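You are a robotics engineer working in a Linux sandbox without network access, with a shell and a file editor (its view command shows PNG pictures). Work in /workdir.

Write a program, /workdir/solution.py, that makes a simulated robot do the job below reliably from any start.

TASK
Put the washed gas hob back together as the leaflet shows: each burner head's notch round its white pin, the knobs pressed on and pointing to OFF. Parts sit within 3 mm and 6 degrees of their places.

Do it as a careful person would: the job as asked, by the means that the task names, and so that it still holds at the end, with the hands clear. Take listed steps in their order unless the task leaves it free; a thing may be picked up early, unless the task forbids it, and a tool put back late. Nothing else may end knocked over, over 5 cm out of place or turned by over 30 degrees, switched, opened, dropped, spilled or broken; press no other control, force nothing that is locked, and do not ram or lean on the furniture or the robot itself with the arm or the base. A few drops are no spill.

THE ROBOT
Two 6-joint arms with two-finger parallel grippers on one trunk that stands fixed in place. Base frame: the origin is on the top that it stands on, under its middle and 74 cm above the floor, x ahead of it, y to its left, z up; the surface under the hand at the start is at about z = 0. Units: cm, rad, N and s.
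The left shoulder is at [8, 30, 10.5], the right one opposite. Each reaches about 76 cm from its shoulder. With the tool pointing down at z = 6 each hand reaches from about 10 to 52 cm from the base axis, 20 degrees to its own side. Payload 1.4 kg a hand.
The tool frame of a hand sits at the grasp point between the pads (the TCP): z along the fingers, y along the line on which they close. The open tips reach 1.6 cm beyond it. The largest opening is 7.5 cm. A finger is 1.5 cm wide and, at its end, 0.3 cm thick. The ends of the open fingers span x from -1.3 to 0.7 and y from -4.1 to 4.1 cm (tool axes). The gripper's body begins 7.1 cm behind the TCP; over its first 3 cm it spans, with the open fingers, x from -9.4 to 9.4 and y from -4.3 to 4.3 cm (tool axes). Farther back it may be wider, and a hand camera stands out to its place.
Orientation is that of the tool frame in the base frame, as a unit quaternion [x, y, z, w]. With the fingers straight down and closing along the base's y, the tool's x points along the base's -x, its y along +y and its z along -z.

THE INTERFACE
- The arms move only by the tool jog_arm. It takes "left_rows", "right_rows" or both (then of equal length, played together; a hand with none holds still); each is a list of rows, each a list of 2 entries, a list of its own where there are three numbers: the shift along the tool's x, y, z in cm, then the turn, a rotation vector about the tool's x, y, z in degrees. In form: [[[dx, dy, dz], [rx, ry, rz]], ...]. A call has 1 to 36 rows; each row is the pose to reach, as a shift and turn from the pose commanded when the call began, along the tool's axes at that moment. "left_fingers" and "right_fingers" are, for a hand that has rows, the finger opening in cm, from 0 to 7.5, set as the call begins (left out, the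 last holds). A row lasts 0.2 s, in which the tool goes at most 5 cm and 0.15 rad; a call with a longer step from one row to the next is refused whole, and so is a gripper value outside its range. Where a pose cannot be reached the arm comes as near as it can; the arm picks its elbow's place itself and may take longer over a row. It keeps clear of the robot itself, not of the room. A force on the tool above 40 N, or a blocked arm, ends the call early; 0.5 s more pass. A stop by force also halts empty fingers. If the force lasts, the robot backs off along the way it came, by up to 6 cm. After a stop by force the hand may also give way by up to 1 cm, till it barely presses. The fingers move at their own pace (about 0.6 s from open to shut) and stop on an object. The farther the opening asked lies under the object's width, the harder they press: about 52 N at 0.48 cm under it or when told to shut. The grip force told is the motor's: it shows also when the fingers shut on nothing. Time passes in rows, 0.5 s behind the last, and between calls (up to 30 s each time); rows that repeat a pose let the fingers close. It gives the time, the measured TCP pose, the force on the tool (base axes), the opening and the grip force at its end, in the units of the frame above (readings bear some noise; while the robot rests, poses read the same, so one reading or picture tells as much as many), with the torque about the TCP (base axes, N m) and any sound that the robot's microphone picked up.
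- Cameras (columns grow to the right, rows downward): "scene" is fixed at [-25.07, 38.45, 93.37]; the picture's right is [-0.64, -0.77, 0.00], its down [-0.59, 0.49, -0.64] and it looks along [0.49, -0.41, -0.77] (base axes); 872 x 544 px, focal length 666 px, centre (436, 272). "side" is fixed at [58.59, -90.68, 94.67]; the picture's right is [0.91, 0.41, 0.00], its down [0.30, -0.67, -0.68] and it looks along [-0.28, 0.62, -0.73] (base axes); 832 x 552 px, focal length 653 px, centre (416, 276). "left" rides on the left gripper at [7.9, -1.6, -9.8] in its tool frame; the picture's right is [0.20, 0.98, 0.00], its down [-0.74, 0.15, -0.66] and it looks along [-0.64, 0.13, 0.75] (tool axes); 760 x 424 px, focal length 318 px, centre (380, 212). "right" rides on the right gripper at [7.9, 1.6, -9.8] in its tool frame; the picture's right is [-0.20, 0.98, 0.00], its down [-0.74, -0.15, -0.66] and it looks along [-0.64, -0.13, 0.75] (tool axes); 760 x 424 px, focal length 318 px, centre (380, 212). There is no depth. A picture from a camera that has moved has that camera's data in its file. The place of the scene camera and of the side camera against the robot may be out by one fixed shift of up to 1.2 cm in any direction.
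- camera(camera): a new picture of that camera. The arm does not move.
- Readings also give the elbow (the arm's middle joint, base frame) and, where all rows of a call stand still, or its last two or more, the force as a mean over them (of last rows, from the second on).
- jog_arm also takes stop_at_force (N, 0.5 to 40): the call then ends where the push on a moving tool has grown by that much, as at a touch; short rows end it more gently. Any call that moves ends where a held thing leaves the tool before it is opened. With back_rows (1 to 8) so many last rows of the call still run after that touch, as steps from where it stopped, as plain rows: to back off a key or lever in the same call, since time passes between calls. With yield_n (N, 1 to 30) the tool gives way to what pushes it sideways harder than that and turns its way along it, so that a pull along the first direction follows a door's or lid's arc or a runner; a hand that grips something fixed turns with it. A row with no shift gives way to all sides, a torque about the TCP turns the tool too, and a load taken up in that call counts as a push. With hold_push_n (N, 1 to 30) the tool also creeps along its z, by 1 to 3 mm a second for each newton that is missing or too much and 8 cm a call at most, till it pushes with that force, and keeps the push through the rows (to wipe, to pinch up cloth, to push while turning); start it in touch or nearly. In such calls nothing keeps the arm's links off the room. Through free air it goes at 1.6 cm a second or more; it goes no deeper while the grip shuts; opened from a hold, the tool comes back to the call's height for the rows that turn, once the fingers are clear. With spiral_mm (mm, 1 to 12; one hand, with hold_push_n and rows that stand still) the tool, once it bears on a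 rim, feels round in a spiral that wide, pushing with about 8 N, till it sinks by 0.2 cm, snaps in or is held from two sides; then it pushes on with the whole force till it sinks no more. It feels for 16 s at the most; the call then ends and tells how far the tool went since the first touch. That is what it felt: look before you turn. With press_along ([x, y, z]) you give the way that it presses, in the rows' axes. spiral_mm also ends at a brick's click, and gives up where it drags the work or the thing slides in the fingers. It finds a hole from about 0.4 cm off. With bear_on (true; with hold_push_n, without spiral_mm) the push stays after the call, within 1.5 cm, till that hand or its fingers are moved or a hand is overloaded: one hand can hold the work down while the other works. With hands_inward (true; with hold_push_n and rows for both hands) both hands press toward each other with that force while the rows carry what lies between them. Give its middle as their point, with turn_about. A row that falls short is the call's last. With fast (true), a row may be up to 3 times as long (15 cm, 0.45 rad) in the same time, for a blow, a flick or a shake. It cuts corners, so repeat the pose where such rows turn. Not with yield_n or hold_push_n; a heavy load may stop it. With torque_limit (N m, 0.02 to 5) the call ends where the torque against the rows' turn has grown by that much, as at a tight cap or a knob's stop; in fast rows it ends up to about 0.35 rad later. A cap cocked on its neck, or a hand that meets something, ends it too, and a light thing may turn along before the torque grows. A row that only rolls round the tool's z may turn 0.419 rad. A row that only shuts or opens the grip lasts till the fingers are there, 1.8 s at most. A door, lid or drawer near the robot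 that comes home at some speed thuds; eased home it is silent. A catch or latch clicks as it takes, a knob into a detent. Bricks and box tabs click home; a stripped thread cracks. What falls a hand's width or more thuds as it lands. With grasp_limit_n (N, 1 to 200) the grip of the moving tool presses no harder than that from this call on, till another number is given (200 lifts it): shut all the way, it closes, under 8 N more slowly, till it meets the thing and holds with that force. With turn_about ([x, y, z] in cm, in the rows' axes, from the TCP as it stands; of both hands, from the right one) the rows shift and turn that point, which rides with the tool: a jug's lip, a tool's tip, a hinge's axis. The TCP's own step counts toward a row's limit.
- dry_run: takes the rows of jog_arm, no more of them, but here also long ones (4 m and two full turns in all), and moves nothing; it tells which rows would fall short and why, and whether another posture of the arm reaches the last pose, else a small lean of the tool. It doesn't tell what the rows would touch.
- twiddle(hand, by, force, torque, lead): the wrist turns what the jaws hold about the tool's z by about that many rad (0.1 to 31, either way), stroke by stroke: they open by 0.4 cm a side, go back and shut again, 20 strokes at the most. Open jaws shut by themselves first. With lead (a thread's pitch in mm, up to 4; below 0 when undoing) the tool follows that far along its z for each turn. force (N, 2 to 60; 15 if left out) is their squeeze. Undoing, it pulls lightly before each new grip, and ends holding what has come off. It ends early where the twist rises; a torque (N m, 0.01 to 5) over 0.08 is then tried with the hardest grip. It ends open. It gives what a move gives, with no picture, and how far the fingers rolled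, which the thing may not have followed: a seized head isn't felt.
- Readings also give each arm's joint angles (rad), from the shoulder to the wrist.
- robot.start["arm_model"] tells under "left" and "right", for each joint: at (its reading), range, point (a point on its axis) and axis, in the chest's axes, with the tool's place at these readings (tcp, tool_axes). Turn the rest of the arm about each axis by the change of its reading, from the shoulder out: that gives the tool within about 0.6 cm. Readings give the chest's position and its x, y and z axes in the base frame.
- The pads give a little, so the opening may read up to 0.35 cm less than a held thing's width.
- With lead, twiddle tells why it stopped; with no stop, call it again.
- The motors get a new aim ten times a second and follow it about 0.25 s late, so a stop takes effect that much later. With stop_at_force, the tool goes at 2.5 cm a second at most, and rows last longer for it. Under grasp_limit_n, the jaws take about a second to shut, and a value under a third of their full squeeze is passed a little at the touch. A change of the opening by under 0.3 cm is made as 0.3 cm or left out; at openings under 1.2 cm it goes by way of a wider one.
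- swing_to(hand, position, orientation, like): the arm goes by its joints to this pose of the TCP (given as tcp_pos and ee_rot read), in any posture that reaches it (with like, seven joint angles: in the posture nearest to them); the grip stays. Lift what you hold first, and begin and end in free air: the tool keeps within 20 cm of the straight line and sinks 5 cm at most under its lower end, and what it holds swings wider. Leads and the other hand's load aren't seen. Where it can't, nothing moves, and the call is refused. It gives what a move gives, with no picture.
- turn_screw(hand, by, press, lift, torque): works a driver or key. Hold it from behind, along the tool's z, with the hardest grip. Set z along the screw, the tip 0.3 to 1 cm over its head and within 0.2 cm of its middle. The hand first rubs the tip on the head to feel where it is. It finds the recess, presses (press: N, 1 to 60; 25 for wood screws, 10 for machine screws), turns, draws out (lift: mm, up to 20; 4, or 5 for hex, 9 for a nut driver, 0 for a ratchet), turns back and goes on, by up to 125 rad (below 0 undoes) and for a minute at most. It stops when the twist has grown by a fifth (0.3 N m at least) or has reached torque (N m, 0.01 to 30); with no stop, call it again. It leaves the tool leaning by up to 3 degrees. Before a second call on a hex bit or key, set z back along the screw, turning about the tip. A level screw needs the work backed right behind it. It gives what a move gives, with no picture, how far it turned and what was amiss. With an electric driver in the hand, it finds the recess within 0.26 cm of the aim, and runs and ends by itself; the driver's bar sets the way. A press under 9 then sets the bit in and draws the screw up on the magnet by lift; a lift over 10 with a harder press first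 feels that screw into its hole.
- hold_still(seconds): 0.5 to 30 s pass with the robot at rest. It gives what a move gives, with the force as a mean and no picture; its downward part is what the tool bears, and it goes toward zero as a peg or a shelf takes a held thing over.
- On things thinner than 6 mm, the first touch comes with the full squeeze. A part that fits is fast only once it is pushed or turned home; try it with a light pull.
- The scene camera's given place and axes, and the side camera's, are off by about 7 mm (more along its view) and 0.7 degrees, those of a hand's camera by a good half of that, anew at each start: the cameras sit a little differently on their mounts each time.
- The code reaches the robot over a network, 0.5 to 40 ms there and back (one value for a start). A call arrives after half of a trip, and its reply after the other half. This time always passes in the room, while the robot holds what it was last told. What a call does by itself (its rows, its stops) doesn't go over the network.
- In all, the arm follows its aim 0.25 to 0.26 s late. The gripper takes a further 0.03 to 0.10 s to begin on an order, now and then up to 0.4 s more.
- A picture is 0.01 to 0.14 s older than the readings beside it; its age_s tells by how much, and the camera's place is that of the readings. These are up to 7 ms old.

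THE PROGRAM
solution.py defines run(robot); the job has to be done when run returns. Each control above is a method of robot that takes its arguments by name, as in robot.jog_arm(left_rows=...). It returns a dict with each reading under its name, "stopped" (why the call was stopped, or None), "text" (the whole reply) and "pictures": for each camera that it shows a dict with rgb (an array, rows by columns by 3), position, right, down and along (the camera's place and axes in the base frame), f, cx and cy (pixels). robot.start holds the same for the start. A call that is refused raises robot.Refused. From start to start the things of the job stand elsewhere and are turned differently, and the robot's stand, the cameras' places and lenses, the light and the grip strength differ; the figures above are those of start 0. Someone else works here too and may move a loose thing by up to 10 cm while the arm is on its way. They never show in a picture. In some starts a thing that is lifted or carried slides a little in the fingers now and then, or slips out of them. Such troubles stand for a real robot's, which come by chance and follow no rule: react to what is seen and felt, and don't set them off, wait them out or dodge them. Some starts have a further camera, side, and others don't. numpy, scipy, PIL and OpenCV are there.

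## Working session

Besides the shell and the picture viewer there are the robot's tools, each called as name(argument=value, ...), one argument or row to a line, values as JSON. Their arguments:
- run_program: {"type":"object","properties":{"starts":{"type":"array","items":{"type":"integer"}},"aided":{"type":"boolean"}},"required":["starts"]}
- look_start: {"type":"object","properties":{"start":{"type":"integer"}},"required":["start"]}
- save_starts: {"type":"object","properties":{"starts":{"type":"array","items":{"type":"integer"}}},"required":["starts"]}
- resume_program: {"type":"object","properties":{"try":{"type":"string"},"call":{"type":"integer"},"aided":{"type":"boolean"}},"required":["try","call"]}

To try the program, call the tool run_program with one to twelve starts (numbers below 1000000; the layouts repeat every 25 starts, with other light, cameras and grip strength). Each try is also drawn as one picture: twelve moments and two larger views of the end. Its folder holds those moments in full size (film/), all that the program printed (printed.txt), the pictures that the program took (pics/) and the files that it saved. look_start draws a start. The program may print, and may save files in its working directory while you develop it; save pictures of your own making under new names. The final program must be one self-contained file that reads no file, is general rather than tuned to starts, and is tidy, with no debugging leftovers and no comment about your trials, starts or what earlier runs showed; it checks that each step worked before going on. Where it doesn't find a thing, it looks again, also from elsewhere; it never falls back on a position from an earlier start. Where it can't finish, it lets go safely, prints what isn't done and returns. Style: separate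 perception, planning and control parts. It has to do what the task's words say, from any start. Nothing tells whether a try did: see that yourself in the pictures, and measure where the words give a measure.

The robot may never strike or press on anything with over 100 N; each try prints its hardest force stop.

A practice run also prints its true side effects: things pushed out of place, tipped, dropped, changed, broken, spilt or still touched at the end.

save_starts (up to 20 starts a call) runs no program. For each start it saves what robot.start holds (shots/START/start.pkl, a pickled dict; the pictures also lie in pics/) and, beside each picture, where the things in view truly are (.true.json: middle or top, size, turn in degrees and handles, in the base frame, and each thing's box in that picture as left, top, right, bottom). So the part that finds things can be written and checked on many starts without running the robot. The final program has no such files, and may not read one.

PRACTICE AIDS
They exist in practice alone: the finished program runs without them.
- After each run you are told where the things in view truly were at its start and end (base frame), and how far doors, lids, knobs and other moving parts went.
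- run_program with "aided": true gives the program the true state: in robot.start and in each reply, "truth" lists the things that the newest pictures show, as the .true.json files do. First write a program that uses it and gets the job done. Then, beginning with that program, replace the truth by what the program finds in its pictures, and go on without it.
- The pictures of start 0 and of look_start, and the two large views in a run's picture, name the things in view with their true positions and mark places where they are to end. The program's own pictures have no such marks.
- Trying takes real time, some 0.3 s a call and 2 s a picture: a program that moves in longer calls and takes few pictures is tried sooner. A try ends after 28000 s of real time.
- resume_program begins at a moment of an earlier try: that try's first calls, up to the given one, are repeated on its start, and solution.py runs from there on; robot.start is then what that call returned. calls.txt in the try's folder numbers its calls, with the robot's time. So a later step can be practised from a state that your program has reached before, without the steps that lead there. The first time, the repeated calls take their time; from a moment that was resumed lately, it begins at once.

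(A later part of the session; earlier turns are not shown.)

run_program(
  starts=[126,129,136,142],
  aided=true,
)

```text
start 126: the program ran to its end; ended at 130 s after 87 calls; force stops 0; side effects: none; picture: runs/033_start126/film.png
truly, at the start (base frame, cm): spill ring middle [41.2, 8.0, 0.9], turned -107.0 degrees; large burner head middle [8.7, -15.9, 1.3], turned 83.0 degrees; large burner cap middle [10.7, -55.3, 0.8], turned 161.0 degrees; pan support middle [41.8, 28.3, 3.1], turned -71.0 degrees; spill ring middle [56.6, -51.1, 0.9], turned 100.0 degrees; small burner head middle [17.8, -39.1, 1.3], turned 136.0 degrees; small burner cap middle [26.8, 18.0, 0.8], turned -150.0 degrees; pan support middle [38.0, -68.3, 3.1], turned 13.0 degrees; hob knob middle [17.6, -17.3, 1.5], turned 34.0 degrees; hob knob middle [22.5, -28.2, 1.5], turned 120.0 degrees; new spray plate middle [39.5, 50.5, 0.8], turned -90.0 degrees; limescaled spray plate middle [28.5, 50.5, 0.8], turned -90.0 degrees; bearing ring middle [28.5, -81.0, 0.5], turned -90.0 degrees; clamping knob middle [18.5, 51.5, 0.9], turned -90.0 degrees; bearing ring middle [28.5, -88.5, 0.5], turned -90.0 degrees; thumb nut middle [36.5, -85.0, 0.9], turned -90.0 degrees
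truly, at the end (base frame, cm): spill ring middle [41.2, 8.0, 0.9], turned -107.0 degrees; large burner head middle [8.7, -15.9, 1.3], turned 83.0 degrees; large burner cap middle [10.7, -55.3, 0.8], turned 161.0 degrees; pan support middle [41.8, 28.3, 3.1], turned -71.0 degrees; spill ring middle [56.6, -51.1, 0.9], turned 100.0 degrees; small burner head middle [17.8, -39.1, 1.3], turned 136.0 degrees; small burner cap middle [26.8, 18.0, 0.8], turned -150.0 degrees; pan support middle [38.0, -68.3, 3.1], turned 13.0 degrees; hob knob middle [20.4, -47.5, 1.5], turned 151.0 degrees; hob knob middle [22.5, -28.2, 1.5], turned 120.0 degrees; clamping knob middle [18.5, 51.5, 0.9], turned -90.0 degrees; limescaled spray plate middle [28.5, 50.5, 0.8], turned -90.0 degrees; new spray plate middle [39.5, 50.5, 0.8], turned -90.0 degrees

start 129: the program ran to its end; ended at 81 s after 55 calls; force stops 0; side effects: none; picture: runs/033_start129/film.png
truly, at the start (base frame, cm): spill ring middle [35.5, 67.3, 0.9], turned 8.0 degrees; large burner head middle [17.6, 64.6, 1.3], turned -39.0 degrees; large burner cap middle [21.0, 6.0, 0.8], turned 146.0 degrees; pan support middle [31.3, 85.7, 3.1], turned 86.0 degrees; spill ring middle [38.6, 7.3, 0.9], turned 116.0 degrees; small burner head middle [15.5, -4.7, 1.3], turned -154.0 degrees; small burner cap middle [0.6, 70.8, 0.8], turned 80.0 degrees; pan support middle [46.3, -12.1, 3.1], turned -138.0 degrees; hob knob middle [15.4, 74.3, 1.5], turned -22.0 degrees; hob knob middle [15.1, 25.2, 1.5], turned -36.0 degrees; end plug middle [39.1, -32.8, 1.0], turned -115.0 degrees; end plug middle [39.1, -25.7, 1.0], turned -65.0 degrees; thumb nut middle [31.5, -30.0, 0.9], turned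 -90.0 degrees; hob leaflet middle [58.1, 39.0, 13.3], turned -91.0 degrees; bearing ring middle [23.5, -26.0, 0.5], turned -90.0 degrees; bearing ring middle [23.5, -33.5, 0.5], turned -90.0 degrees
truly, at the end (base frame, cm): spill ring middle [35.5, 67.3, 0.9], turned 8.0 degrees; large burner head middle [17.6, 64.6, 1.3], turned -39.0 degrees; large burner cap middle [21.0, 6.0, 0.8], turned 146.0 degrees; pan support middle [31.3, 85.7, 3.1], turned 86.0 degrees; spill ring middle [38.6, 7.3, 0.9], turned 116.0 degrees; small burner head middle [16.6, -12.3, 1.3], turned -170.0 degrees; small burner cap middle [0.6, 70.8, 0.8], turned 80.0 degrees; pan support middle [46.3, -12.1, 3.1], turned -138.0 degrees; hob knob middle [15.4, 74.3, 1.5], turned -22.0 degrees; hob knob middle [15.1, 25.2, 1.5], turned -36.0 degrees; bearing ring middle [23.5, -33.5, 0.5], turned -90.0 degrees; bearing ring middle [23.5, -26.0, 0.5], turned -90.0 degrees; thumb nut middle [31.5, -30.0, 0.9], turned -90.0 degrees; end plug middle [39.1, -32.8, 1.0], turned -115.0 degrees; wash arm middle [22.0, -60.0, 1.2], turned -90.0 degrees; end plug middle [39.1, -25.7, 1.0], turned -65.0 degrees

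start 136: the program ran to its end; ended at 159 s after 105 calls; force stops 0; side effects: none; picture: runs/033_start136/film.png
truly, at the start (base frame, cm): spill ring middle [42.8, 65.3, 0.9], turned 168.0 degrees; large burner head middle [27.7, 68.7, 1.3], turned -45.0 degrees; large burner cap middle [22.6, 35.5, 0.8], turned 119.0 degrees; pan support middle [38.2, 85.7, 3.1], turned -66.0 degrees; spill ring middle [36.9, 11.5, 0.9], turned -163.0 degrees; small burner head middle [16.6, 21.1, 1.3], turned 45.0 degrees; small burner cap middle [19.0, 69.0, 0.8], turned -98.0 degrees; pan support middle [37.5, -9.2, 3.1], turned -90.0 degrees; hob knob middle [18.9, 44.9, 1.5], turned -47.0 degrees; hob knob middle [16.6, 54.7, 1.5], turned -167.0 degrees; end plug middle [44.1, -27.8, 1.0], turned -115.0 degrees; thumb nut middle [36.5, -25.0, 0.9], turned -90.0 degrees; end plug middle [44.1, -20.7, 1.0], turned -65.0 degrees; hob leaflet middle [64.3, 37.5, 13.3], turned -89.0 degrees; wash arm middle [27.0, -55.0, 1.2], turned -90.0 degrees; wash arm leaflet middle [60.4, -55.0, 13.3], turned -90.0 degrees
truly, at the end (base frame, cm): spill ring middle [42.8, 65.3, 0.9], turned 168.0 degrees; large burner head middle [27.7, 68.7, 1.3], turned -45.0 degrees; large burner cap middle [22.6, 35.5, 0.8], turned 119.0 degrees; pan support middle [38.2, 85.7, 3.1], turned -66.0 degrees; spill ring middle [36.9, 11.5, 0.9], turned -163.0 degrees; small burner head middle [16.6, 21.1, 1.3], turned 45.0 degrees; small burner cap middle [22.6, 8.8, 0.8], turned -59.0 degrees; pan support middle [37.5, -9.2, 3.1], turned -90.0 degrees; hob knob middle [19.8, 51.1, 1.5], turned -55.0 degrees; hob knob middle [16.6, 54.7, 1.5], turned -167.0 degrees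; bearing ring middle [28.5, -28.5, 0.5], turned -90.0 degrees; wash arm middle [27.0, -55.0, 1.2], turned -90.0 degrees; bearing ring middle [28.5, -21.0, 0.5], turned -90.0 degrees; thumb nut middle [36.5, -25.0, 0.9], turned -90.0 degrees; end plug middle [44.1, -27.8, 1.0], turned -115.0 degrees; end plug middle [44.1, -20.7, 1.0], turned -65.0 degrees

start 142: the program ran to its end; ended at 84 s after 56 calls; force stops 0; side effects: none; picture: runs/033_start142/film.png
truly, at the start (base frame, cm): spill ring middle [38.6, 67.2, 0.9], turned -144.0 degrees; large burner head middle [18.4, 64.0, 1.3], turned -70.0 degrees; large burner cap middle [30.1, -4.9, 0.8], turned 135.0 degrees; pan support middle [41.2, 90.0, 3.1], turned 63.0 degrees; spill ring middle [28.0, 12.4, 0.9], turned -51.0 degrees; small burner head middle [9.6, 5.8, 1.3], turned 14.0 degrees; small burner cap middle [23.2, 82.8, 0.8], turned -82.0 degrees; pan support middle [57.1, 2.4, 3.1], turned 68.0 degrees; hob knob middle [23.4, 35.0, 1.5], turned 2.0 degrees; hob knob middle [18.9, 42.4, 1.5], turned -14.0 degrees; end plug middle [44.1, -27.8, 1.0], turned -115.0 degrees; thumb nut middle [36.5, -25.0, 0.9], turned -90.0 degrees; end plug middle [44.1, -20.7, 1.0], turned -65.0 degrees; bearing ring middle [28.5, -28.5, 0.5], turned -90.0 degrees; bearing ring middle [28.5, -21.0, 0.5], turned -90.0 degrees; hob leaflet middle [63.3, 45.4, 13.3], turned -88.0 degrees
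truly, at the end (base frame, cm): spill ring middle [38.6, 67.2, 0.9], turned -144.0 degrees; large burner head middle [19.9, 50.3, 1.3], turned -89.0 degrees; large burner cap middle [30.1, -4.9, 0.8], turned 135.0 degrees; pan support middle [41.2, 90.0, 3.1], turned 63.0 degrees; spill ring middle [28.0, 12.4, 0.9], turned -51.0 degrees; small burner head middle [9.6, 5.8, 1.3], turned 14.0 degrees; small burner cap middle [23.2, 82.8, 0.8], turned -82.0 degrees; pan support middle [57.1, 2.4, 3.1], turned 68.0 degrees; hob knob middle [23.4, 35.0, 1.5], turned 2.0 degrees; hob knob middle [18.9, 42.4, 1.5], turned -14.0 degrees; bearing ring middle [28.5, -28.5, 0.5], turned -90.0 degrees; wash arm middle [27.0, -55.0, 1.2], turned -90.0 degrees; bearing ring middle [28.5, -21.0, 0.5], turned -90.0 degrees; thumb nut middle [36.5, -25.0, 0.9], turned -90.0 degrees; end plug middle [44.1, -27.8, 1.0], turned -115.0 degrees; end plug middle [44.1, -20.7, 1.0], turned -65.0 degrees
```

```bash
cd /workdir; for s in 126 129 136 142; do echo == $s; tail -8 runs/033_start$s/printed.txt | cut -c1-220; done; cd dev; W=170 ./tr 033_start129 'TOPPLED|LOCATED|BAND|righting|MISHAP|RESULT' 0 20
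```

```text
== 126
== 129
== 136
== 142
```

```bash
cd /workdir/dev; cat p7_plan.py
```

```text
# ======================================================================================
# Planning: clearances, paths, grasps and places to look from
# ======================================================================================

TALLEST = 6.3
PALM_SPHERES = [*((x, y, -9.4, 3.0) for x in (-7, -2) for y in (-3.5, 0, 3.5)),
                (8.5, 1.2, -10.8, 3.1), (8.5, -1.2, -10.8, 3.1), (4, 0, -13, 2.4)]


def hand_spheres(opening):
    """Spheres (x, y, z, radius) in the tool's frame that outline the hand and what the fingers' backs sweep."""
    levels, points, r = np.array(FINGER_LEVELS[::-1]), [], 0.13
    for k, z in enumerate((FINGER_TIP - r, 0.2, -1.4, -3.3, -5.3, -0.6, -2.35, -4.3)):
        back, front, outer = (np.interp(z, levels[:, 0], levels[:, column]) for column in (1, 2, 4))
        outer += opening / 2 - r
        points += [(x, outer, z) for x in np.linspace(back + r, front - r, 3 if k < 5 else 1)]
        points += [(back + r, y, z) for y in np.arange(outer - 1, max(opening / 2 - 1, 0), -1) if z < -1]
    return np.array([(x, sign * y, z, r) for x, y, z in points for sign in (1, -1)] + PALM_SPHERES)


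def load_spheres(kind, held):
    """Spheres in the tool's frame that outline a held part."""
    a = np.linspace(0, 2 * np.pi, 16, endpoint=False)
    low = {"head": HEAD_BOTTOM, "cap": CAP_BOTTOM}.get(kind.family, 0)
    rings = ((kind.radius, low), (kind.radius, kind.height), (kind.radius / 2, 0))
    points = np.concatenate([np.c_[r * np.cos(a), r * np.sin(a), 0 * a + z] for r, z in rings])
    return np.c_[apply(held, points), np.zeros(len(points))]


class Planner:
    """Plans for one arm among obstacles, each a shape with its pose."""

    MARGIN, WEIGHTS = 2.0, (1, 1, 1, 0.4, 0.3, 0.2)

    def __init__(self, arm, obstacles, opening=7.5, load=None):
        self.arm, self.obstacles, self.opening = arm, obstacles, opening
        self.load = np.zeros((0, 4)) if load is None else load_spheres(*load)
        self.spheres = np.r_[hand_spheres(opening), self.load]
        self.bounds = arm.low + (0.05, 0.05, 0.44, 0.05, 0.05, 0.05), arm.high - 0.05  # the elbow stays bent on the way

    def distance(self, points):
        """From each point to the nearest obstacle or the table."""
        return np.min([points[..., 2]] + [shape.distance(T, points) for shape, T in self.obstacles], axis=0)

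    def clearances(self, q):
        """How far the arm and its load stay from the obstacles, from the table and from the robot itself."""
        links, radii = link_spheres(self.arm.links(q))
        points = np.concatenate([carried(self.arm.tool(q), self.spheres), links], -2)
        radii = np.r_[self.spheres[:, 3], radii]
        return ((self.distance(points) - radii).min(-1), (points[..., 2] - radii).min(-1),
                self.arm.leeway(q, self.opening, self.load))

    def rate(self, T, least=0.12):
        """What it costs to hold the tool at these poses: more the tighter it gets, and inf if it can't be done."""
        q, stretch = self.arm.solve(T)
        room = self.arm.room(q)
        able = (stretch > 0.7) & (room > 0.06)
        cost = np.full(able.shape, np.inf)
        if able.any():
            clear, height, own = self.clearances(q[able])
            clear = np.where(clear < height - 1e-6, clear, np.maximum(clear, 3))
            soft = 2 * np.exp(-clear / 0.6) + 3 * np.exp(-np.maximum(clear, 0) / 0.2)
            soft += 6 * np.exp(-own / 0.8) + 2 * np.exp(-room[able] / 0.1)
            soft += 3 * np.exp(-stretch[able] / 2.5) + 0.05 * np.square(q[able][:, 4:]).sum(1)
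            cost[able] = np.where((clear > least) & (height > 0.05) & (own > 0), soft, np.inf)
        return cost

    def _vias(self, start, goal):
        """Raised postures to pass through, each with what it costs."""
        vias = []
        for like, out, up in itertools.product((start, goal, (start + goal) / 2), range(12, 37, 6), range(21, 38, 4)):
            shoulder, elbow, stretch = self.arm.bend(out, up)
            pitch = like[1:4].sum() - shoulder - elbow
            kept = min(pitch, self.arm.high[3] - 0.1)
            if stretch > 2:
                vias.append([like[0], shoulder, elbow, kept, *like[4:], 0.02 * up + 2 * (pitch - kept)])
        vias = np.array(vias)
        vias = vias[(vias[:, :6] == np.clip(vias[:, :6], *self.bounds)).all(1)]
        return vias[:, :6], vias[:, 6]

    def path(self, start, goal):
        """Postures to pass through in straight joint moves, or None. It keeps low, yet above whatever may lie about."""
        ends = np.array([start, goal])
        tips, (clear, height, own) = self.arm.tool(ends)[:, :3, 3], self.clearances(ends)

        def lack(q):
            offsets = self.arm.tool(q)[..., None, :3, 3] - tips
            away, aside = norm(offsets), np.maximum(norm(offsets[..., :2]) - 3, 0)
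            needs = (np.minimum(self.MARGIN, (clear - 0.2 + 0.15 * away).min(-1)),
                     np.minimum(TALLEST + 1, (height - 0.5 + 0.35 * aside).min(-1)),
                     np.minimum(1.2, (own - 0.3 + 0.1 * away).min(-1)))
            return np.subtract(needs, self.clearances(q)).max(0)

        def free(a, b):
            return lack(np.linspace(a, b, int(np.abs(b - a).max() / 0.035) + 2)).max() <= 0

        return self._route(start, goal, lack, free) or self._detour(start, goal, lack, free)

    def _route(self, start, goal, lack, free):
        """The shortest free way that is straight or leads through raised postures."""
        vias, tolls = self._vias(start, goal)
        usable = lack(vias) <= 0
        nodes = np.r_[[start, goal], vias[usable]]
        costs = norm((nodes[:, None] - nodes) * self.WEIGHTS) + np.r_[0.1, 0.1, tolls[usable]]
        is_free = functools.cache(lambda i, j: free(nodes[i], nodes[j]))
        for _ in range(200):
            route, before = [1], dijkstra(costs, indices=0, return_predecessors=True)[1]
            if before[1] < 0:
                break
            while route[0]:
                route.insert(0, before[route[0]])
            blocked = [leg for leg in zip(route, route[1:]) if not is_free(*leg)]
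            if not blocked:
                return list(nodes[route[1:]])
            costs[tuple(zip(*blocked))] = np.inf
        return None

    def _detour(self, start, goal, lack, free):
        """Bends the straight way at four points, by trial and error, till it is free."""
        draws, best = np.random.default_rng(0), np.linspace(start, goal, 6)[None]
        spread = np.outer((0, 1, 1, 1, 1, 0), (0.1, 0.25, 0.25, 0.25, 0.2, 0.3))
        for _ in range(30):
            ways = draws.normal(best.mean(0), spread, (40, 6, 6))
            ways[:, 1:-1] = np.clip(ways[:, 1:-1], *self.bounds)
            ways = np.r_[best[:2], ways]
            lengths = norm(np.diff(ways, axis=1) * self.WEIGHTS)
            lacks = np.maximum(lack(np.linspace(ways[:, :-1], ways[:, 1:], 7)[1:]) + 0.15, 0)
            best = ways[np.argsort((lacks.mean(0) + lacks.max(0) + 0.3 * np.square(lengths)).sum(1))[:7]]
            if all(free(*leg) for leg in zip(best[0], best[0, 1:])):
                return list(best[0, 1:])
            spread = 0.6 * spread + 0.4 * best.std(0)
        return None

    def lookouts(self):
        """Postures from which the hand's camera overlooks the table."""
        grid = itertools.product(range(-135, 136, 15), (17, 23, 30, 37, 45), (12, 17, 24), (-15, 0, 15, 30),
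                                 range(-90, 91, 45))
        azimuth, out, z, lean, aside = np.array(list(grid), float).T
        at = self.arm.base + np.c_[out * np.cos(rad(azimuth)), out * np.sin(rad(azimuth)), z]
        q, stretch = self.arm.solve(poses(at, tool_axes(rad(azimuth + aside), rad(lean))))
        q = q[(stretch > 3) & (self.arm.room(q) > 0.12)]
        clear, height, own = self.clearances(q)
        return q[(clear > 3.5) & (height > TALLEST + 3) & (own > 2)]


def prospect(cameras, points):
    """How well each of these hand camera poses shows each point, from 0 to 1, fingers allowed for."""
    sight = points - cameras[:, None, :3, 3]
    right, down, along = np.moveaxis(sight @ cameras[:, :3, :3], -1, 0)
    framed = (np.abs(right) < along) & (down > -0.58 * along) & (down < 0.55 * along)
    framed &= (down < 0.03 * along) | (np.abs(right) > 0.6 * along)
    return framed * np.clip((-sight[..., 2] / norm(sight) - 0.35) / 0.3, 0, 1) * np.minimum(1, 30 / norm(sight))


class Hold:
    """A way to hold a part: the tool's pose in the part's frame, and what speaks against it.

    The fingers shut across `heading` on the upright line through `at`, and reach down to the height `tip`.
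    If they come `askew` to that, the part swings into line as they shut.
    """

    def __init__(self, at, heading, lean, tip, width, opening, cost, seats=True, askew=0.0):
        axes = tool_axes(heading + askew, rad(lean))
        self.heading, self.swing, self.away = heading, flat(*at, 0, askew) @ flat(-at[0], -at[1]), UP
        corners = np.array([(x, 0, FINGER_TIP) for x in FINGER_LEVELS[0][1:3]]) @ axes.T
        contact = axes @ (0.07 + 0.35 * np.clip(lean / 20, -1, 1), 0, FINGER_TIP)
        self.tool = pose((at[0] - contact[0], at[1] - contact[1], tip - corners[:, 2].min()), axes)
        self.width, self.opening, self.cost = width, opening, cost + ((lean - 5) / 28) ** 2
        self.seating_cost = (max(0, lean - 25) / 10) ** 2 if seats else np.inf


def holds(kind):
    """All ways to hold a kind of part. The dearer ones open less, or take it higher, for where there is little room."""
    leans, family, R = range(-30, 41, 5), kind.family, kind.radius
    if family == "ring":
        return [Hold((0, side * (R - 0.12)), 0, lean, 0.55, 0.24, 2.2, 0) for side in (1, -1) for lean in leans]
    if family == "cap":
        return [Hold((0, 0), 0, lean, 0.62, 2 * R, min(7.5, 2 * R + gap), cost)
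                for gap, cost in ((2, 0), (0.9, 1.5)) for lean in leans]
    if family == "head":
        return [Hold((0, 0), rad(180 + aside + back), lean, tip, 2 * R, min(7.5, 2 * R + gap),
                     cost + (aside / 70) ** 2 + back / 180)
                for gap, tip, cost in ((2, 1.35, 0), (0.9, 1.75, 2)) for aside in range(-56, 57, 8) for back in (0, 180)
                for lean in leans]
    if family == "knob":
        ways = ((0, 1.7, 3.1, 0), (0, 2.0, 2.1, 1.5), (0.7, 2.0, 2.1, 3), (-0.7, 2.0, 2.1, 3))
        return ([Hold((along, 0), heading, lean, tip, 1.1, opening, cost)
                 for along, tip, opening, cost in ways for heading in (0, np.pi) for lean in leans]
                + [Hold((0, 0), rad(heading), lean, 0.4, 3.45, 5.2, 3, False)
                   for heading in range(0, 360, 15) for lean in leans])
    return [Hold((out, 0), rad(back), lean, 4.9, 0.73, 2.8, (out - 3.2) / 2 + abs(askew) / 4 + (back == 0) / 4,
                 not askew, rad(askew))
            for out in (3.2, 5.2) for back in (0, 180) for askew in (0, -12, 12, -24, 24) for lean in range(-25, 61, 5)]


def symmetries(kind):
    """The turns about its axis that leave a part as it is."""
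    return poses(np.zeros(3), turns(2, np.arange(0, 2 * np.pi - 1e-6, kind.period or rad(10))))


HOLDS = {kind: holds(kind) for kind in KINDS}


def rate_holds(arm, obstacles, kind, T, rise, chosen=None):
    """For each hold of a part at T: the least cost of it there and `rise` above, and the part's pose that gives it."""
    options, frames = HOLDS[kind], T @ symmetries(kind)
    chosen = np.ones(len(options), bool) if chosen is None else chosen
    costs = np.full((len(options), len(frames)), np.inf)
    for opening in {hold.opening for hold in options}:
        rows = np.flatnonzero(chosen & [hold.opening == opening for hold in options])
        if len(rows):
            planner = Planner(arm, obstacles, opening)
            tools = frames @ np.array([options[i].tool for i in rows])[:, None]
            above = poses(tools[..., :3, 3] + rise * T[:3, 2], tools[..., :3, :3])
            costs[rows] = planner.rate(tools) + planner.rate(above)
    return costs.min(1), frames[costs.argmin(1)]


class Seat:
    """A part's place on the hob. `under` is the seat of a part that it may drag round as it goes on."""

    # For each family: the heights it is carried to and lined up at, that of the rim it has to pass, the one under
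    # which it is in, and the degrees it is canted by on the way in (below 0 if it goes round the rim, not into it).
    ENTRIES = {"ring": (4.4, 1.1, 0.44, 0.25, -3), "head": (2.8, 1.7, 1.17, 0.3, 6), "cap": (2.4, 1.15, 0.66, 0.42, 6),
               "support": (6.3, 2.4, 1.73, 0.5, -2.5), "knob": (2.8, 1.5, 1.0, 0.45, 0)}

    def __init__(self, name, kind, at, z=0.0, yaw=0.0, under=None):
        self.name, self.kind, self.pose, self.under = name, kind, flat(*at, z, rad(yaw)), under
        self.high, self.low, self.rim, self.entered, self.cant = self.ENTRIES[kind.family]

    def fits(self, off, slack=0.15):
        """Whether a part that is off its place by this pose sits right.

        All but a support are centred by their seat. That one has to be within 1.5 mm of the middle, and the slack.
        """
        return (norm(off[:2, 3]) < (0.15 + slack if self.kind is SUPPORT else 0.3) and -0.35 < off[2, 3] < 0.22
                and tilt_of(off) < rad(2.4 if self.kind.radius > 5 else 4.5) and abs(yaw_of(off)) < rad(4))

    def settled(self, off):
        """Where in its seat a part most likely lies that is seen to be off it by this pose."""
        return flat(*off[:2, 3] * (0.8 if self.kind is SUPPORT else 0.3), 0, yaw_of(off))

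    def way_in(self, heading):
        """Poses, from the seat, that work a part in though it is a few millimetres off.

        It comes down canted and to one side, so that its lower edge dips past the rim. It is drawn across till
        that edge meets the wall, which centres it, and is then righted.
        """
        along = turn((0, 0, heading))[:, 0]
        stages = ((-0.3, self.low, 1), (-0.3, self.rim - 0.1, 1), (0.55, self.rim - 0.3, 1),
                  (0.3, 0.1, 0.3), (0, -0.15, 0))
        return np.array([pose(aside * along + z * UP, turn(np.cross(UP, along) * rad(self.cant) * share))
                         for aside, z, share in stages])


HEAD_SEATS = {size: Seat(f"the {size} burner head", HEADS[size], at, CUP_TOP - HEAD_BOTTOM, 180)
              for size, at in BURNERS.items()}
STEPS = [[Seat(f"the {size} burner's spill ring", RING, at) for size, at in BURNERS.items()],
         *([seat] for seat in HEAD_SEATS.values()),
         *([Seat(f"the {size} burner cap", CAPS[size], at, CAP_SEAT, under=HEAD_SEATS[size])]
           for size, at in BURNERS.items()),
         [Seat(f"the {size} burner's pan support", SUPPORT, at, yaw=45) for size, at in BURNERS.items()],
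         [Seat(f"the {side} knob", KNOB, at, 0.27) for side, at in zip(("left", "right"), SPINDLES)]]
PICK_RISE = 4.0


def parked(hand):
    """The posture in which an arm waits, drawn in and turned outwards."""
    return np.array([rad(40) * np.sign(hand.nominal.base[1]), -0.7, 0.62, 1.35, 0, 0])


def obstacles(scene, hand, without=None):
    """What a hand has to keep clear of while the other arm waits."""
    waiting = next(scene.arm(other).body(parked(other), pad=1.5) for other in scene.hands.values() if other is not hand)
    return scene.things(without) + scene.surroundings() + [(waiting, np.eye(4)), (MAST, np.eye(4))]


def planner_for(scene, hand, opening=None, without=None):
    load = (hand.load, hand.held) if hand.load else None
    return Planner(scene.arm(hand), obstacles(scene, hand, without), hand.opening if opening is None else opening, load)


def outlooks(scene, hand):
    """Postures from which a hand overlooks the table, and its camera's poses there."""
    arm = scene.arm(hand)
    postures = Planner(arm, obstacles(scene, hand) + [(BACKDROP, scene.hob.pose)]).lookouts()
    return postures, arm.tool(postures) @ hand.mount


def exposure(scene, camera, part):
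    """The share of a part's rim that nothing known hides from a camera."""
    a = np.linspace(0, 2 * np.pi, 12, endpoint=False)
    rays = apply(part.pose, np.c_[np.cos(a), np.sin(a), 0 * a] * part.kind.radius + 0.3 * UP) - camera[:3, 3]
    return np.all([shape.entry(T, camera[:3, 3], rays) > 1 for shape, T in scene.things(part, False)], axis=0).mean()


def close_looks(scene, part, busy):
    """Hands and postures to look at a part from close by, the best first. `busy` is the hand last in use."""
    grid = itertools.product(rad(range(0, 360, 20)), rad(range(-20, 51, 10)), (0, 3.5, 7, 11, 15), (9, 11.5, 15))
    heading, lean, short, z = np.array(list(grid)).T
    middle, options = part.pose[:3, 3], []
    rim = middle + turns(2, rad(range(0, 360, 60)))[:, 0] * (part.kind.radius + 1)
    tools = poses(middle + np.c_[-short * np.cos(heading), -short * np.sin(heading), z], tool_axes(heading, lean))
    for hand in scene.hands.values():
        planner, cameras = planner_for(scene, hand, 7.5), tools @ hand.mount
        postures, worth = planner.arm.solve(tools)[0], prospect(cameras, np.r_[rim, [middle] * 3]).mean(1)
        costs = planner.rate(tools, least=1.5) + (hand is not busy) + 0.15 * norm(postures - hand.q)
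        costs += np.where(worth > 0.3, 6 * (1 - worth) + 0.3 * norm(cameras[:, :3, 3] - middle), np.inf)
        options += [(costs[i] + 6 * (1 - exposure(scene, cameras[i], part)), hand, postures[i])
                    for i in np.argsort(costs)[:25] if np.isfinite(costs[i])]
    return [option[1:] for option in sorted(options, key=lambda option: option[0])]


class Grasp:
    """A plan to take a part that lies at `origin` with a hold, and to bring it to `goal`."""

    def __init__(self, hand, hold, origin, goal, cost):
        self.hand, self.hold, self.origin, self.goal, self.cost = hand, hold, origin, goal, cost


def failure_costs(hand, tools, failed):
    """For each column of tool poses, a cost for being like those that have failed before."""
    unlike = [np.square((tools - T)[..., :3, :] * (2, 2, 2, 0.3)).sum((2, 3)) for other, T in failed if other is hand]
    return 3 * sum((np.exp(-each).sum(0) for each in unlike), np.zeros(tools.shape[1]))


class Ratings:
    """What all holds of a part cost for a hand, with the part at one place."""

    def __init__(self, scene, hand, part, T, rise, chosen=None):
        self.hand, self.holds = hand, HOLDS[part.kind]
        self.costs, self.frames = rate_holds(scene.arm(hand), obstacles(scene, hand, part), part.kind, T, rise, chosen)
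        self.able = np.isfinite(self.costs)

    @classmethod
    def at_seat(cls, scene, hand, part, seat, chosen=None):
        """The same with the part in a seat, allowing for how well each hold suits the seating."""
        ratings = cls(scene, hand, part, scene.hob.pose @ seat.pose, seat.high, chosen)
        ratings.costs += [hold.seating_cost for hold in ratings.holds]
        ratings.able = np.isfinite(ratings.costs)
        if seat.kind is KNOB:  # to press it on, the arm is sent well beyond its posture
            arm = scene.arm(hand)
            q = arm.solve(ratings.frames @ np.array([hold.tool for hold in ratings.holds]))[0]
            leeway = arm.leeway(q + arm.effort(q, (0, 0, 3), -25), 1.1, np.zeros((0, 4)))
            ratings.costs += 9 * np.exp(-np.maximum(leeway, 0))
        return ratings

    def least(self):
        return self.costs.min()

    def best(self, count):
        """Marks the cheapest holds."""
        costs = self.costs + [hold.cost for hold in self.holds]
        return self.able & (costs <= np.sort(costs)[:count][-1])

    def towards(self, there, failed=()):
        """The best grasp from here to there."""
        costs = self.costs + there.costs + [hold.cost for hold in self.holds]
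        tools = np.array([self.frames, there.frames]) @ np.array([hold.tool for hold in self.holds])
        costs += failure_costs(self.hand, tools, failed)
        i = costs.argmin()
        return Grasp(self.hand, self.holds[i], self.frames[i], there.frames[i], costs[i])


def remoteness(scene, parts, seats):
    """A cost for how far the hand that is nearest to one of these parts has to reach to one of these seats."""
    bases = [min((hand.nominal.base for hand in scene.hands.values()), key=lambda base: norm(base - part.pose[:3, 3]))
             for part in parts]
    reaches = [norm((scene.hob.pose @ seat.pose)[:3, 3] - base) for base in bases for seat in seats]
    return max(0, min(reaches, default=0) - 42) / 5


def plan_direct(scene, part, seats, busy, failed):
    """The best grasp that brings a part straight to one of the seats, and that seat. Its twin is thought of, too."""
    twins = [other for other in scene.parts(part.kind) if other is not part][:1]
    left_over = {seat: remoteness(scene, twins, [other for other in seats if other is not seat]) for seat in seats}
    options = []
    for hand in scene.hands.values():
        here = Ratings(scene, hand, part, part.pose, PICK_RISE)
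        for seat in seats:
            options.append((here.towards(Ratings.at_seat(scene, hand, part, seat, here.able), failed), seat))
    return min(options, key=lambda option: option[0].cost + 0.4 * (option[0].hand is not busy) + left_over[option[1]])


def plan_twist(scene, seat, busy, failed):
    """The best grasp of a part that is to stay in its seat."""
    ratings = [Ratings.at_seat(scene, hand, Thing(Estimate(), seat.kind), seat) for hand in scene.hands.values()]
    grasps = [each.towards(each, failed) for each in ratings]
    return min(grasps, key=lambda grasp: grasp.cost + (grasp.hand is not busy))


def free_spots(scene, kind, hands, near, without=None, margin=2.5):
    """Bare spots on the table that these hands reach at ease, the best first."""
    spots = np.array(list(itertools.product(np.arange(14, 50, 3.0), np.arange(-60, 61, 3.0), [0.5])))
    spots = spots[scene.on_table(spots)]
    room = np.min([shape.distance(T, spots) for shape, T in obstacles(scene, hands[0], without)], axis=0) - kind.radius
    strain = np.mean([np.square((norm(spots - hand.nominal.base) - 31) / 7) for hand in hands], axis=0)
    x, y, _ = apply(inv(scene.hob.pose), spots).T
    room = np.min([room, x - TABLE_FRONT - kind.radius, TABLE_SIDE - np.abs(y) - kind.radius], axis=0)
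    rank = np.where(room > margin, strain + 6 / np.maximum(room, 1) + norm(spots - near) / 30, np.inf)
    while np.isfinite(rank.min()):
        spot, bare = spots[rank.argmin()], scene.is_bare(spots[rank.argmin()], kind.radius + 1.5)
        rank[norm(spots - spot) < (7 if bare else 1)] = np.inf
        if bare:
            yield spot


def plan_relays(scene, part, seats, failed):
    """Grasps that bring a part to a spot on the table from which it can go to a seat, with the cost of both legs."""
    kind, hands = part.kind, list(scene.hands.values())
    first = min((Ratings(scene, hand, part, part.pose, PICK_RISE) for hand in hands), key=Ratings.least)
    lasts = [min((Ratings.at_seat(scene, hand, part, seat) for seat in seats), key=Ratings.least) for hand in hands]
    for last in sorted(lasts, key=lambda each: each.least() + (each.hand is not first.hand)):
        spots = free_spots(scene, kind, [first.hand, last.hand], part.pose[:3, 3], part)
        for spot in itertools.islice(spots, 8 if first.able.any() and last.able.any() else 0):
            options = []
            for yaw in np.arange(0, kind.period or 1e-3, rad(30)):
                T = flat(*spot[:2], 0, yaw)
                there = first.towards(Ratings(scene, first.hand, part, T, PICK_RISE, first.best(60)), failed)
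                onward = Ratings(scene, last.hand, part, T, PICK_RISE, last.best(60)).towards(last)
                options.append((there, there.cost + onward.cost))
            grasp, cost = min(options, key=lambda option: option[1])
            if np.isfinite(cost):
                yield grasp, cost


def toppled_holds(part, every=True):
    """Ways to hold a toppled part round its waist, with the fingers shutting along a level line.

    The best shut across the way that it is tilted. The others, askew to that or less open, are for cramped places.
    """
    kind, T = part.kind, part.pose
    waist, facing = apply(T, kind.waist), np.arctan2(T[1, 2], T[0, 2])
    outline = apply(T, kind.shape.samples[:, :3]) - waist
    for heading in facing + rad(range(0, 360, 20 if tilt_of(T) > rad(165) else 15 if every else 180)):
        line = turn((0, 0, heading))[:, 1]
        ends, askew = np.quantile(outline @ line, (0, 1)), abs(T[:3, 2] @ line)
        width, tip = ends[1] - ends[0] - 0.05, max(0.17, waist[2] - 0.9 - 1.5 * askew * abs(T[2, 2]))
        for gap, lean in itertools.product((2, 0.9) if every else (2,), range(-45, 46, 5)):
            hold = Hold((waist + ends.mean() * line)[:2], heading, lean, tip, width, min(7.5, round(width + gap, 1)), 0)
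            hold.tool, hold.away = inv(T) @ hold.tool, T[2, :3]
            hold.cost = (lean / 28) ** 2 + 2 * (gap < 1) + 15 * askew * np.sqrt(1.01 - askew ** 2)
            yield hold


def rate_takes(arm, obstacles, options, frames):
    """What it costs to take a part that lies at each of these poses, or to leave it there, with each of these holds."""
    tools, costs = frames[:, None] @ np.array([hold.tool for hold in options]), np.empty((len(frames), len(options)))
    for opening in {hold.opening for hold in options}:
        planner, columns = Planner(arm, obstacles, opening), np.array([hold.opening == opening for hold in options])
        costs[:, columns] = planner.rate(tools[:, columns]) + planner.rate(raised(tools[:, columns], PICK_RISE))
    return costs


def turnings(kind, hold):
    """The poses over the table to which a held part can be turned by leaning the hand, each with its cost."""
    spheres = hand_spheres(hold.opening)
    for lean in range(-70, 71, 5):
        T = kind.lying(tool_axes(hold.heading, rad(lean)) @ hold.tool[:3, :3].T)
        fall = max(0.15, 0.5 - (carried(T @ hold.tool, spheres)[:, 2] - spheres[:, 3]).min())
        tilt = np.degrees(tilt_of(T))
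        yield hold.cost + tilt / 6 + 8 * (tilt > 80) + 1.5 * fall + (lean / 40) ** 2, shifted(T, fall * UP)


def plan_righting(scene, part, hand, failed):
    """The best grasp that turns a toppled part as far upright as the hand can, and lets it go low over a bare spot.

    Where it may well fall back, it is left to face so that the next try gets farther.
    """
    kind, options, best = part.kind, list(toppled_holds(part)), Grasp(hand, None, None, None, np.inf)
    rate = functools.partial(rate_takes, scene.arm(hand), obstacles(scene, hand, part))
    takes = rate(options, part.pose[None])[0]
    takes += failure_costs(hand, part.pose @ np.array([[hold.tool for hold in options]]), failed)
    spots = list(itertools.islice(free_spots(scene, kind, [hand], part.pose[:3, 3], part, 4), 3))
    if not spots or np.isinf(takes.min()):
        return best
    frames = np.array([flat(*spot[:2], 0, rad(yaw)) for spot in spots for yaw in range(0, 360, 15)])
    proper = list(toppled_holds(part, every=False))
    again = rate(proper, frames @ kind.lying(part.pose[:3, :3]))
    again += [min(cost for cost, _ in turnings(kind, hold)) for hold in proper]
    choices = [(take + cost, hold, T) for take, hold in zip(takes, options) if np.isfinite(take)
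               for cost, T in turnings(kind, hold)]
    for cost, hold, T in sorted(choices, key=lambda choice: choice[0])[:150]:
        if cost < best.cost:
            total = cost + rate([hold], frames @ T)[:, 0] + (again.min(1) if tilt_of(T) > rad(45) else 0)
            if total.min() < best.cost:
                best = Grasp(hand, hold, part.pose, frames[total.argmin()] @ T, total.min())
    return best


def like(period, T, planned):
    """The pose T of a part, turned about its axis by whole periods (by anything if 0) to be nearest the planned one."""
    extra = yaw_of(inv(planned) @ T)
    return T @ flat(0, 0, 0, (wrap(extra, period) if period else 0) - extra)
```

```bash
cd /workdir; ls runs/033_start129; cat runs/033_start129/printed.txt | head; tail -20 runs/033_start129/trace.txt | cut -c1-200; cat dev/dbg.py
```

```text
calls.txt
film
film.png
log.pkl
pics
printed.txt
solution.py
trace.txt
[50 c31 p11 t42] engage right [-0.43  0.25  0.29  1.78  0.73 -0.29] [ 1.23  0.5  -0.15 -0.   -0.01]
[54 c34 p12 t48]   watch small burner head sc 0.85 n 158 sur 1.7 dbt 0.21 (15.90 -4.48 0.15 | -0.1 0.3 115.4) in tool (-2.21 -0.55 6.41 | 
[58 c37 p13 t55]   watch small burner head sc 0.85 n 158 sur 1.3 dbt 0.18 (15.95 -4.37 0.17 | -0.1 0.3 115.6) in tool (-0.82 0.08 2.53 | 1
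[61 c41 p14 t59]     measure sc 0.93 n 141 sur 0.9 dbt 0.15 (0.00 0.13 0.03 | 0.5 -0.1 -0.0)
[0 c0 p0 t0] PRINT Giving up: matmul: Input operand 0 does not have enough dimensions (has 0, gufunc core with signature (n?,k),(k,m?)->(n?,m?) requires 1).
[61 c41 p14 t59] RECOVER right small burner head w 4.47 at [16.1  -4.63  6.33]
[64 c43 p16 t59] put down 127 [[14.  0.]]
[66 c46 p17 t61]     measure sc 0.91 n 141 sur 0.1 dbt 0.15 (0.00 0.01 0.01 | 0.2 -0.0 -0.0)
[66 c46 p17 t61]   bear down 1
[0 c0 p0 t0] PRINT Not done: the large burner's spill ring isn't in its place.
[0 c0 p0 t0] PRINT Not done: the small burner's spill ring isn't in its place.
[0 c0 p0 t0] PRINT Not done: the large burner head isn't in its place.
[0 c0 p0 t0] PRINT Not done: the small burner head isn't in its place.
[0 c0 p0 t0] PRINT Not done: the large burner cap isn't in its place.
[0 c0 p0 t0] PRINT Not done: the small burner cap isn't in its place.
[0 c0 p0 t0] PRINT Not done: the large burner's pan support isn't in its place.
[0 c0 p0 t0] PRINT Not done: the small burner's pan support isn't in its place.
[0 c0 p0 t0] PRINT Not done: the left knob isn't in its place.
[0 c0 p0 t0] PRINT Not done: the right knob isn't in its place.
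[81 c55 p17 t81] end rss 209 cpu 21
import pickle,time,traceback,resource
np.set_printoptions(suppress=True,linewidth=220,precision=2)
CAP=1500
class Rec:
    def __init__(s,robot): s.r=robot; s.start=robot.start; s.Refused=robot.Refused; s.log=[]; s.t=0; s.truth=None; s.npic=0
    def __getattr__(s,n):
        f=getattr(s.r,n)
        def g(**k):
            if s.t>CAP: raise RuntimeError('cap')
            try: r=f(**k)
            except s.Refused as e:
                say('REFUSED',n,e); s.log.append((n,k,str(e))); raise
            s.t=r.get('t',s.t); s.truth=r.get('truth',s.truth); s.npic+=n=='camera'
            if n=='jog_arm' and 'out of reach' in r['text']: say('SHORT',r['text'].split('can: ')[1].split('\n')[0])
            if r.get('stopped'): say('STOPPED',n,r['stopped'])
            for l in r['text'].split('\n'):
                if 'sound' in l or 'heard' in l or 'click' in l or 'thud' in l: say('SOUND',l)
            s.log.append((n,k,{a:({c:{x:y for x,y in p.items() if x!='rgb'} for c,p in b.items()} if a=='pictures' else b) for a,b in r.items()})); return r
        return g
_T0=time.time(); _R=None; _F=open('trace.txt','w'); _SNAP=[]
def say(*a):
    print('[%d c%d p%d t%.0f]'%(time.time()-_T0,len(_R.log),_R.npic,_R.t),*a,file=_F,flush=True)
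def fmt(v): return '(%.2f %.2f %.2f | %.1f %.1f %.1f)'%(*v[:3],*np.degrees(v[3:]))
def hook(owner,name,before=None,after=None):
    f=getattr(owner,name) if owner else globals()[name]
    def g(*a,**k):
        if before: before(*a,**k)
        try: r=f(*a,**k)
        except Mishap as e:
            if not hasattr(e,'told'): e.told=1; say('MISHAP in',name,e)
            raise
        if after: after(r,*a,**k)
        return r
    setattr(owner,name,g) if owner else globals().__setitem__(name,g)
def parts(sc): return ' '.join('%s%s(%.0f,%.0f)%.2f'%(p.kind.name[0],p.kind.family[:2]+'*'*p.astray,*p.pose[:2,3],p.merit) for p in sc.loose)
def sg(s): return s and 'sc %.2f n %d sur %.1f dbt %.2f'%(s.score,s.fit.count,s.surprise,s.doubt)
hook(Job,'prepare',after=lambda r,j: say('hob',fmt(twist(j.scene.hob.pose))))
hook(Job,'comb',after=lambda r,j,v: say('comb',v.owner,parts(j.scene)))
hook(Scene,'sight_turn',after=lambda r,*a: say('  head turn',r and '%.1f'%np.degrees(r),[(t['name'][0],t['yaw']) for t in _R.truth or [] if 'burner head' in t['name']])); hook(Job,'true_up'); hook(Job,'fetch')
hook(Job,'serve',lambda j,s: any(e in j.open_seats for e in s) and say('=== serve',s[0].name,'rss',resource.getrusage(0).ru_maxrss//1024,'cpu %.0f'%time.process_time()))
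hook(Job,'move'); hook(Scene,'find_leaflet',after=lambda r,s,v: say('leaflet %.2f'%s.leaflet_score,s.leaflet.solids[0].corners[[0,4],:2].ravel()))
hook(Job,'reach',after=lambda r,j,h,p,*a: r or say('NO PATH',h.side,p))
hook(Job,'recover',lambda j,h: say('RECOVER',h.side,h.load and h.load.name,'w',h.opening,'at',j.scene.arm(h).tool(h.q)[:3,3]))
hook(Hand,'press',lambda h,f: say('  press',f,np.round(h.nominal.effort(h.q,h.held[:3,3],-f),2)))
hook(Job,'inspect',after=lambda r,j,h,s,p: say('  inspect',r is not None and fmt(twist(inv(p)@r))))
hook(Job,'locate'); hook(Job,'free_hand'); hook(Job,'let_go',lambda j,h: say('LET GO')); hook(Job,'rise'); hook(Hand,'play')
hook(Job,'engage',after=lambda r,j,h: say('engage',h.side,np.degrees(j.scene.estimate.of(h.side)[:6]),j.scene.estimate.of(h.side)[6:]))
hook(Job,'watch',after=lambda r,j,h,p: say('  watch',p.kind.name,sg(r),fmt(twist(r.pose)),'in tool',fmt(twist(h.mount@r.seen))[:20]))
hook(Job,'pick',lambda j,g,p: say('pick',g.hand.side,'cost %.1f'%g.cost,'lean %.0f'%np.degrees(np.pi-tilt_of(g.hold.tool)),'at',g.hold.tool[:3,3],'open',g.hold.opening),
     lambda r,j,g,p: say('  held vs plan',fmt(twist(g.hold.tool@g.hand.held)),'width',g.hand.opening))
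hook(Job,'gauge',after=lambda r,j,h,p: say('  gauge',fmt(r[1]),'lag',(h.nominal.tool(h.q)-h.nominal.tool(h.posture))[:3,3],'w',h.opening))
hook(Hand,'bear_down',lambda h,a,g,t: say('  bear down',len(g)))
hook(Job,'insert',lambda j,h,s: say('insert',s.name))
hook(Job,'put_down',lambda j,h,s: say('put down',len(s),s[:1,:2,3]))
hook(Job,'confirm',after=lambda r,j,h,s,p: say('CONFIRMED',s.name,fmt(twist(inv(p)@j.scene.placed[-1][1]))))
hook(None,'measure',after=lambda r,v,k,e,*a: say('    measure',sg(r),fmt(twist(inv(e)@r.seen))))
hook(Scene,'sight_hob',after=lambda r,*a: say('    hob',sg(r)))
def state(j):
    sc=j.scene; things=([sc.hob] if sc.hob else [])+sc.loose
    own=[o if isinstance(o,str) else next((i for i,t in enumerate(things) if t is o),-1) for o in sc.estimate.owners]
    return dict(mean=sc.estimate.mean.copy(),cov=sc.estimate.covariance.astype(np.float64),owners=own,
        things=[{**{k:v for k,v in vars(t).items() if k not in('estimate','kind','shape')},'kind':t.kind.name} for t in things],
        hands={s:dict(q=h.q,mount=h.mount,opening=h.opening,load=h.load and h.load.name,held=h.held,posture=h.posture,aim=h.aim,bias=h.bias.copy(),hold=h.hold and dict(vars(h.hold))) for s,h in sc.hands.items()},
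        leaflet=sc.leaflet.solids[0].corners,lost=(j.lost and j.lost.name,j.lost_at),open=[s.name for s in j.open_seats],busy=j.busy and j.busy.side)
def snap(r,j,name):
    sc=j.scene
    _SNAP.append(dict(state=state(j),pic=_R.npic,call=len(_R.log),name=name,truth=_R.truth,camera=sc.camera(r),hob=sc.hob and sc.hob.pose,
        placed=[(next(k.name for k in KINDS if k.shape is s),T) for s,T in sc.placed],
        hand=name in sc.hands and dict(q=r.q,mount=r.mount,opening=r.opening,load=sc.hands[name].load and sc.hands[name].load.name,held=sc.hands[name].held,errors=sc.estimate.of(name))))
hook(Job,'look',after=snap)
_run=run
def run(robot):
    global _R
    _R=Rec(robot)
    try: _run(_R)
    except Exception: say(traceback.format_exc()); print('EXC',traceback.format_exc()[-300:])
    finally: say('end','rss',resource.getrusage(0).ru_maxrss//1024,'cpu %.0f'%time.process_time()); pickle.dump((_R.log,_SNAP),open('log.pkl','wb'))
def print(*a,file=None,**k):
    _F.write(' '.join(map(str,a))+'\n') if file else _F.write('[0 c0 p0 t0] PRINT '+' '.join(map(str,a))+'\n'); _F.flush()
```

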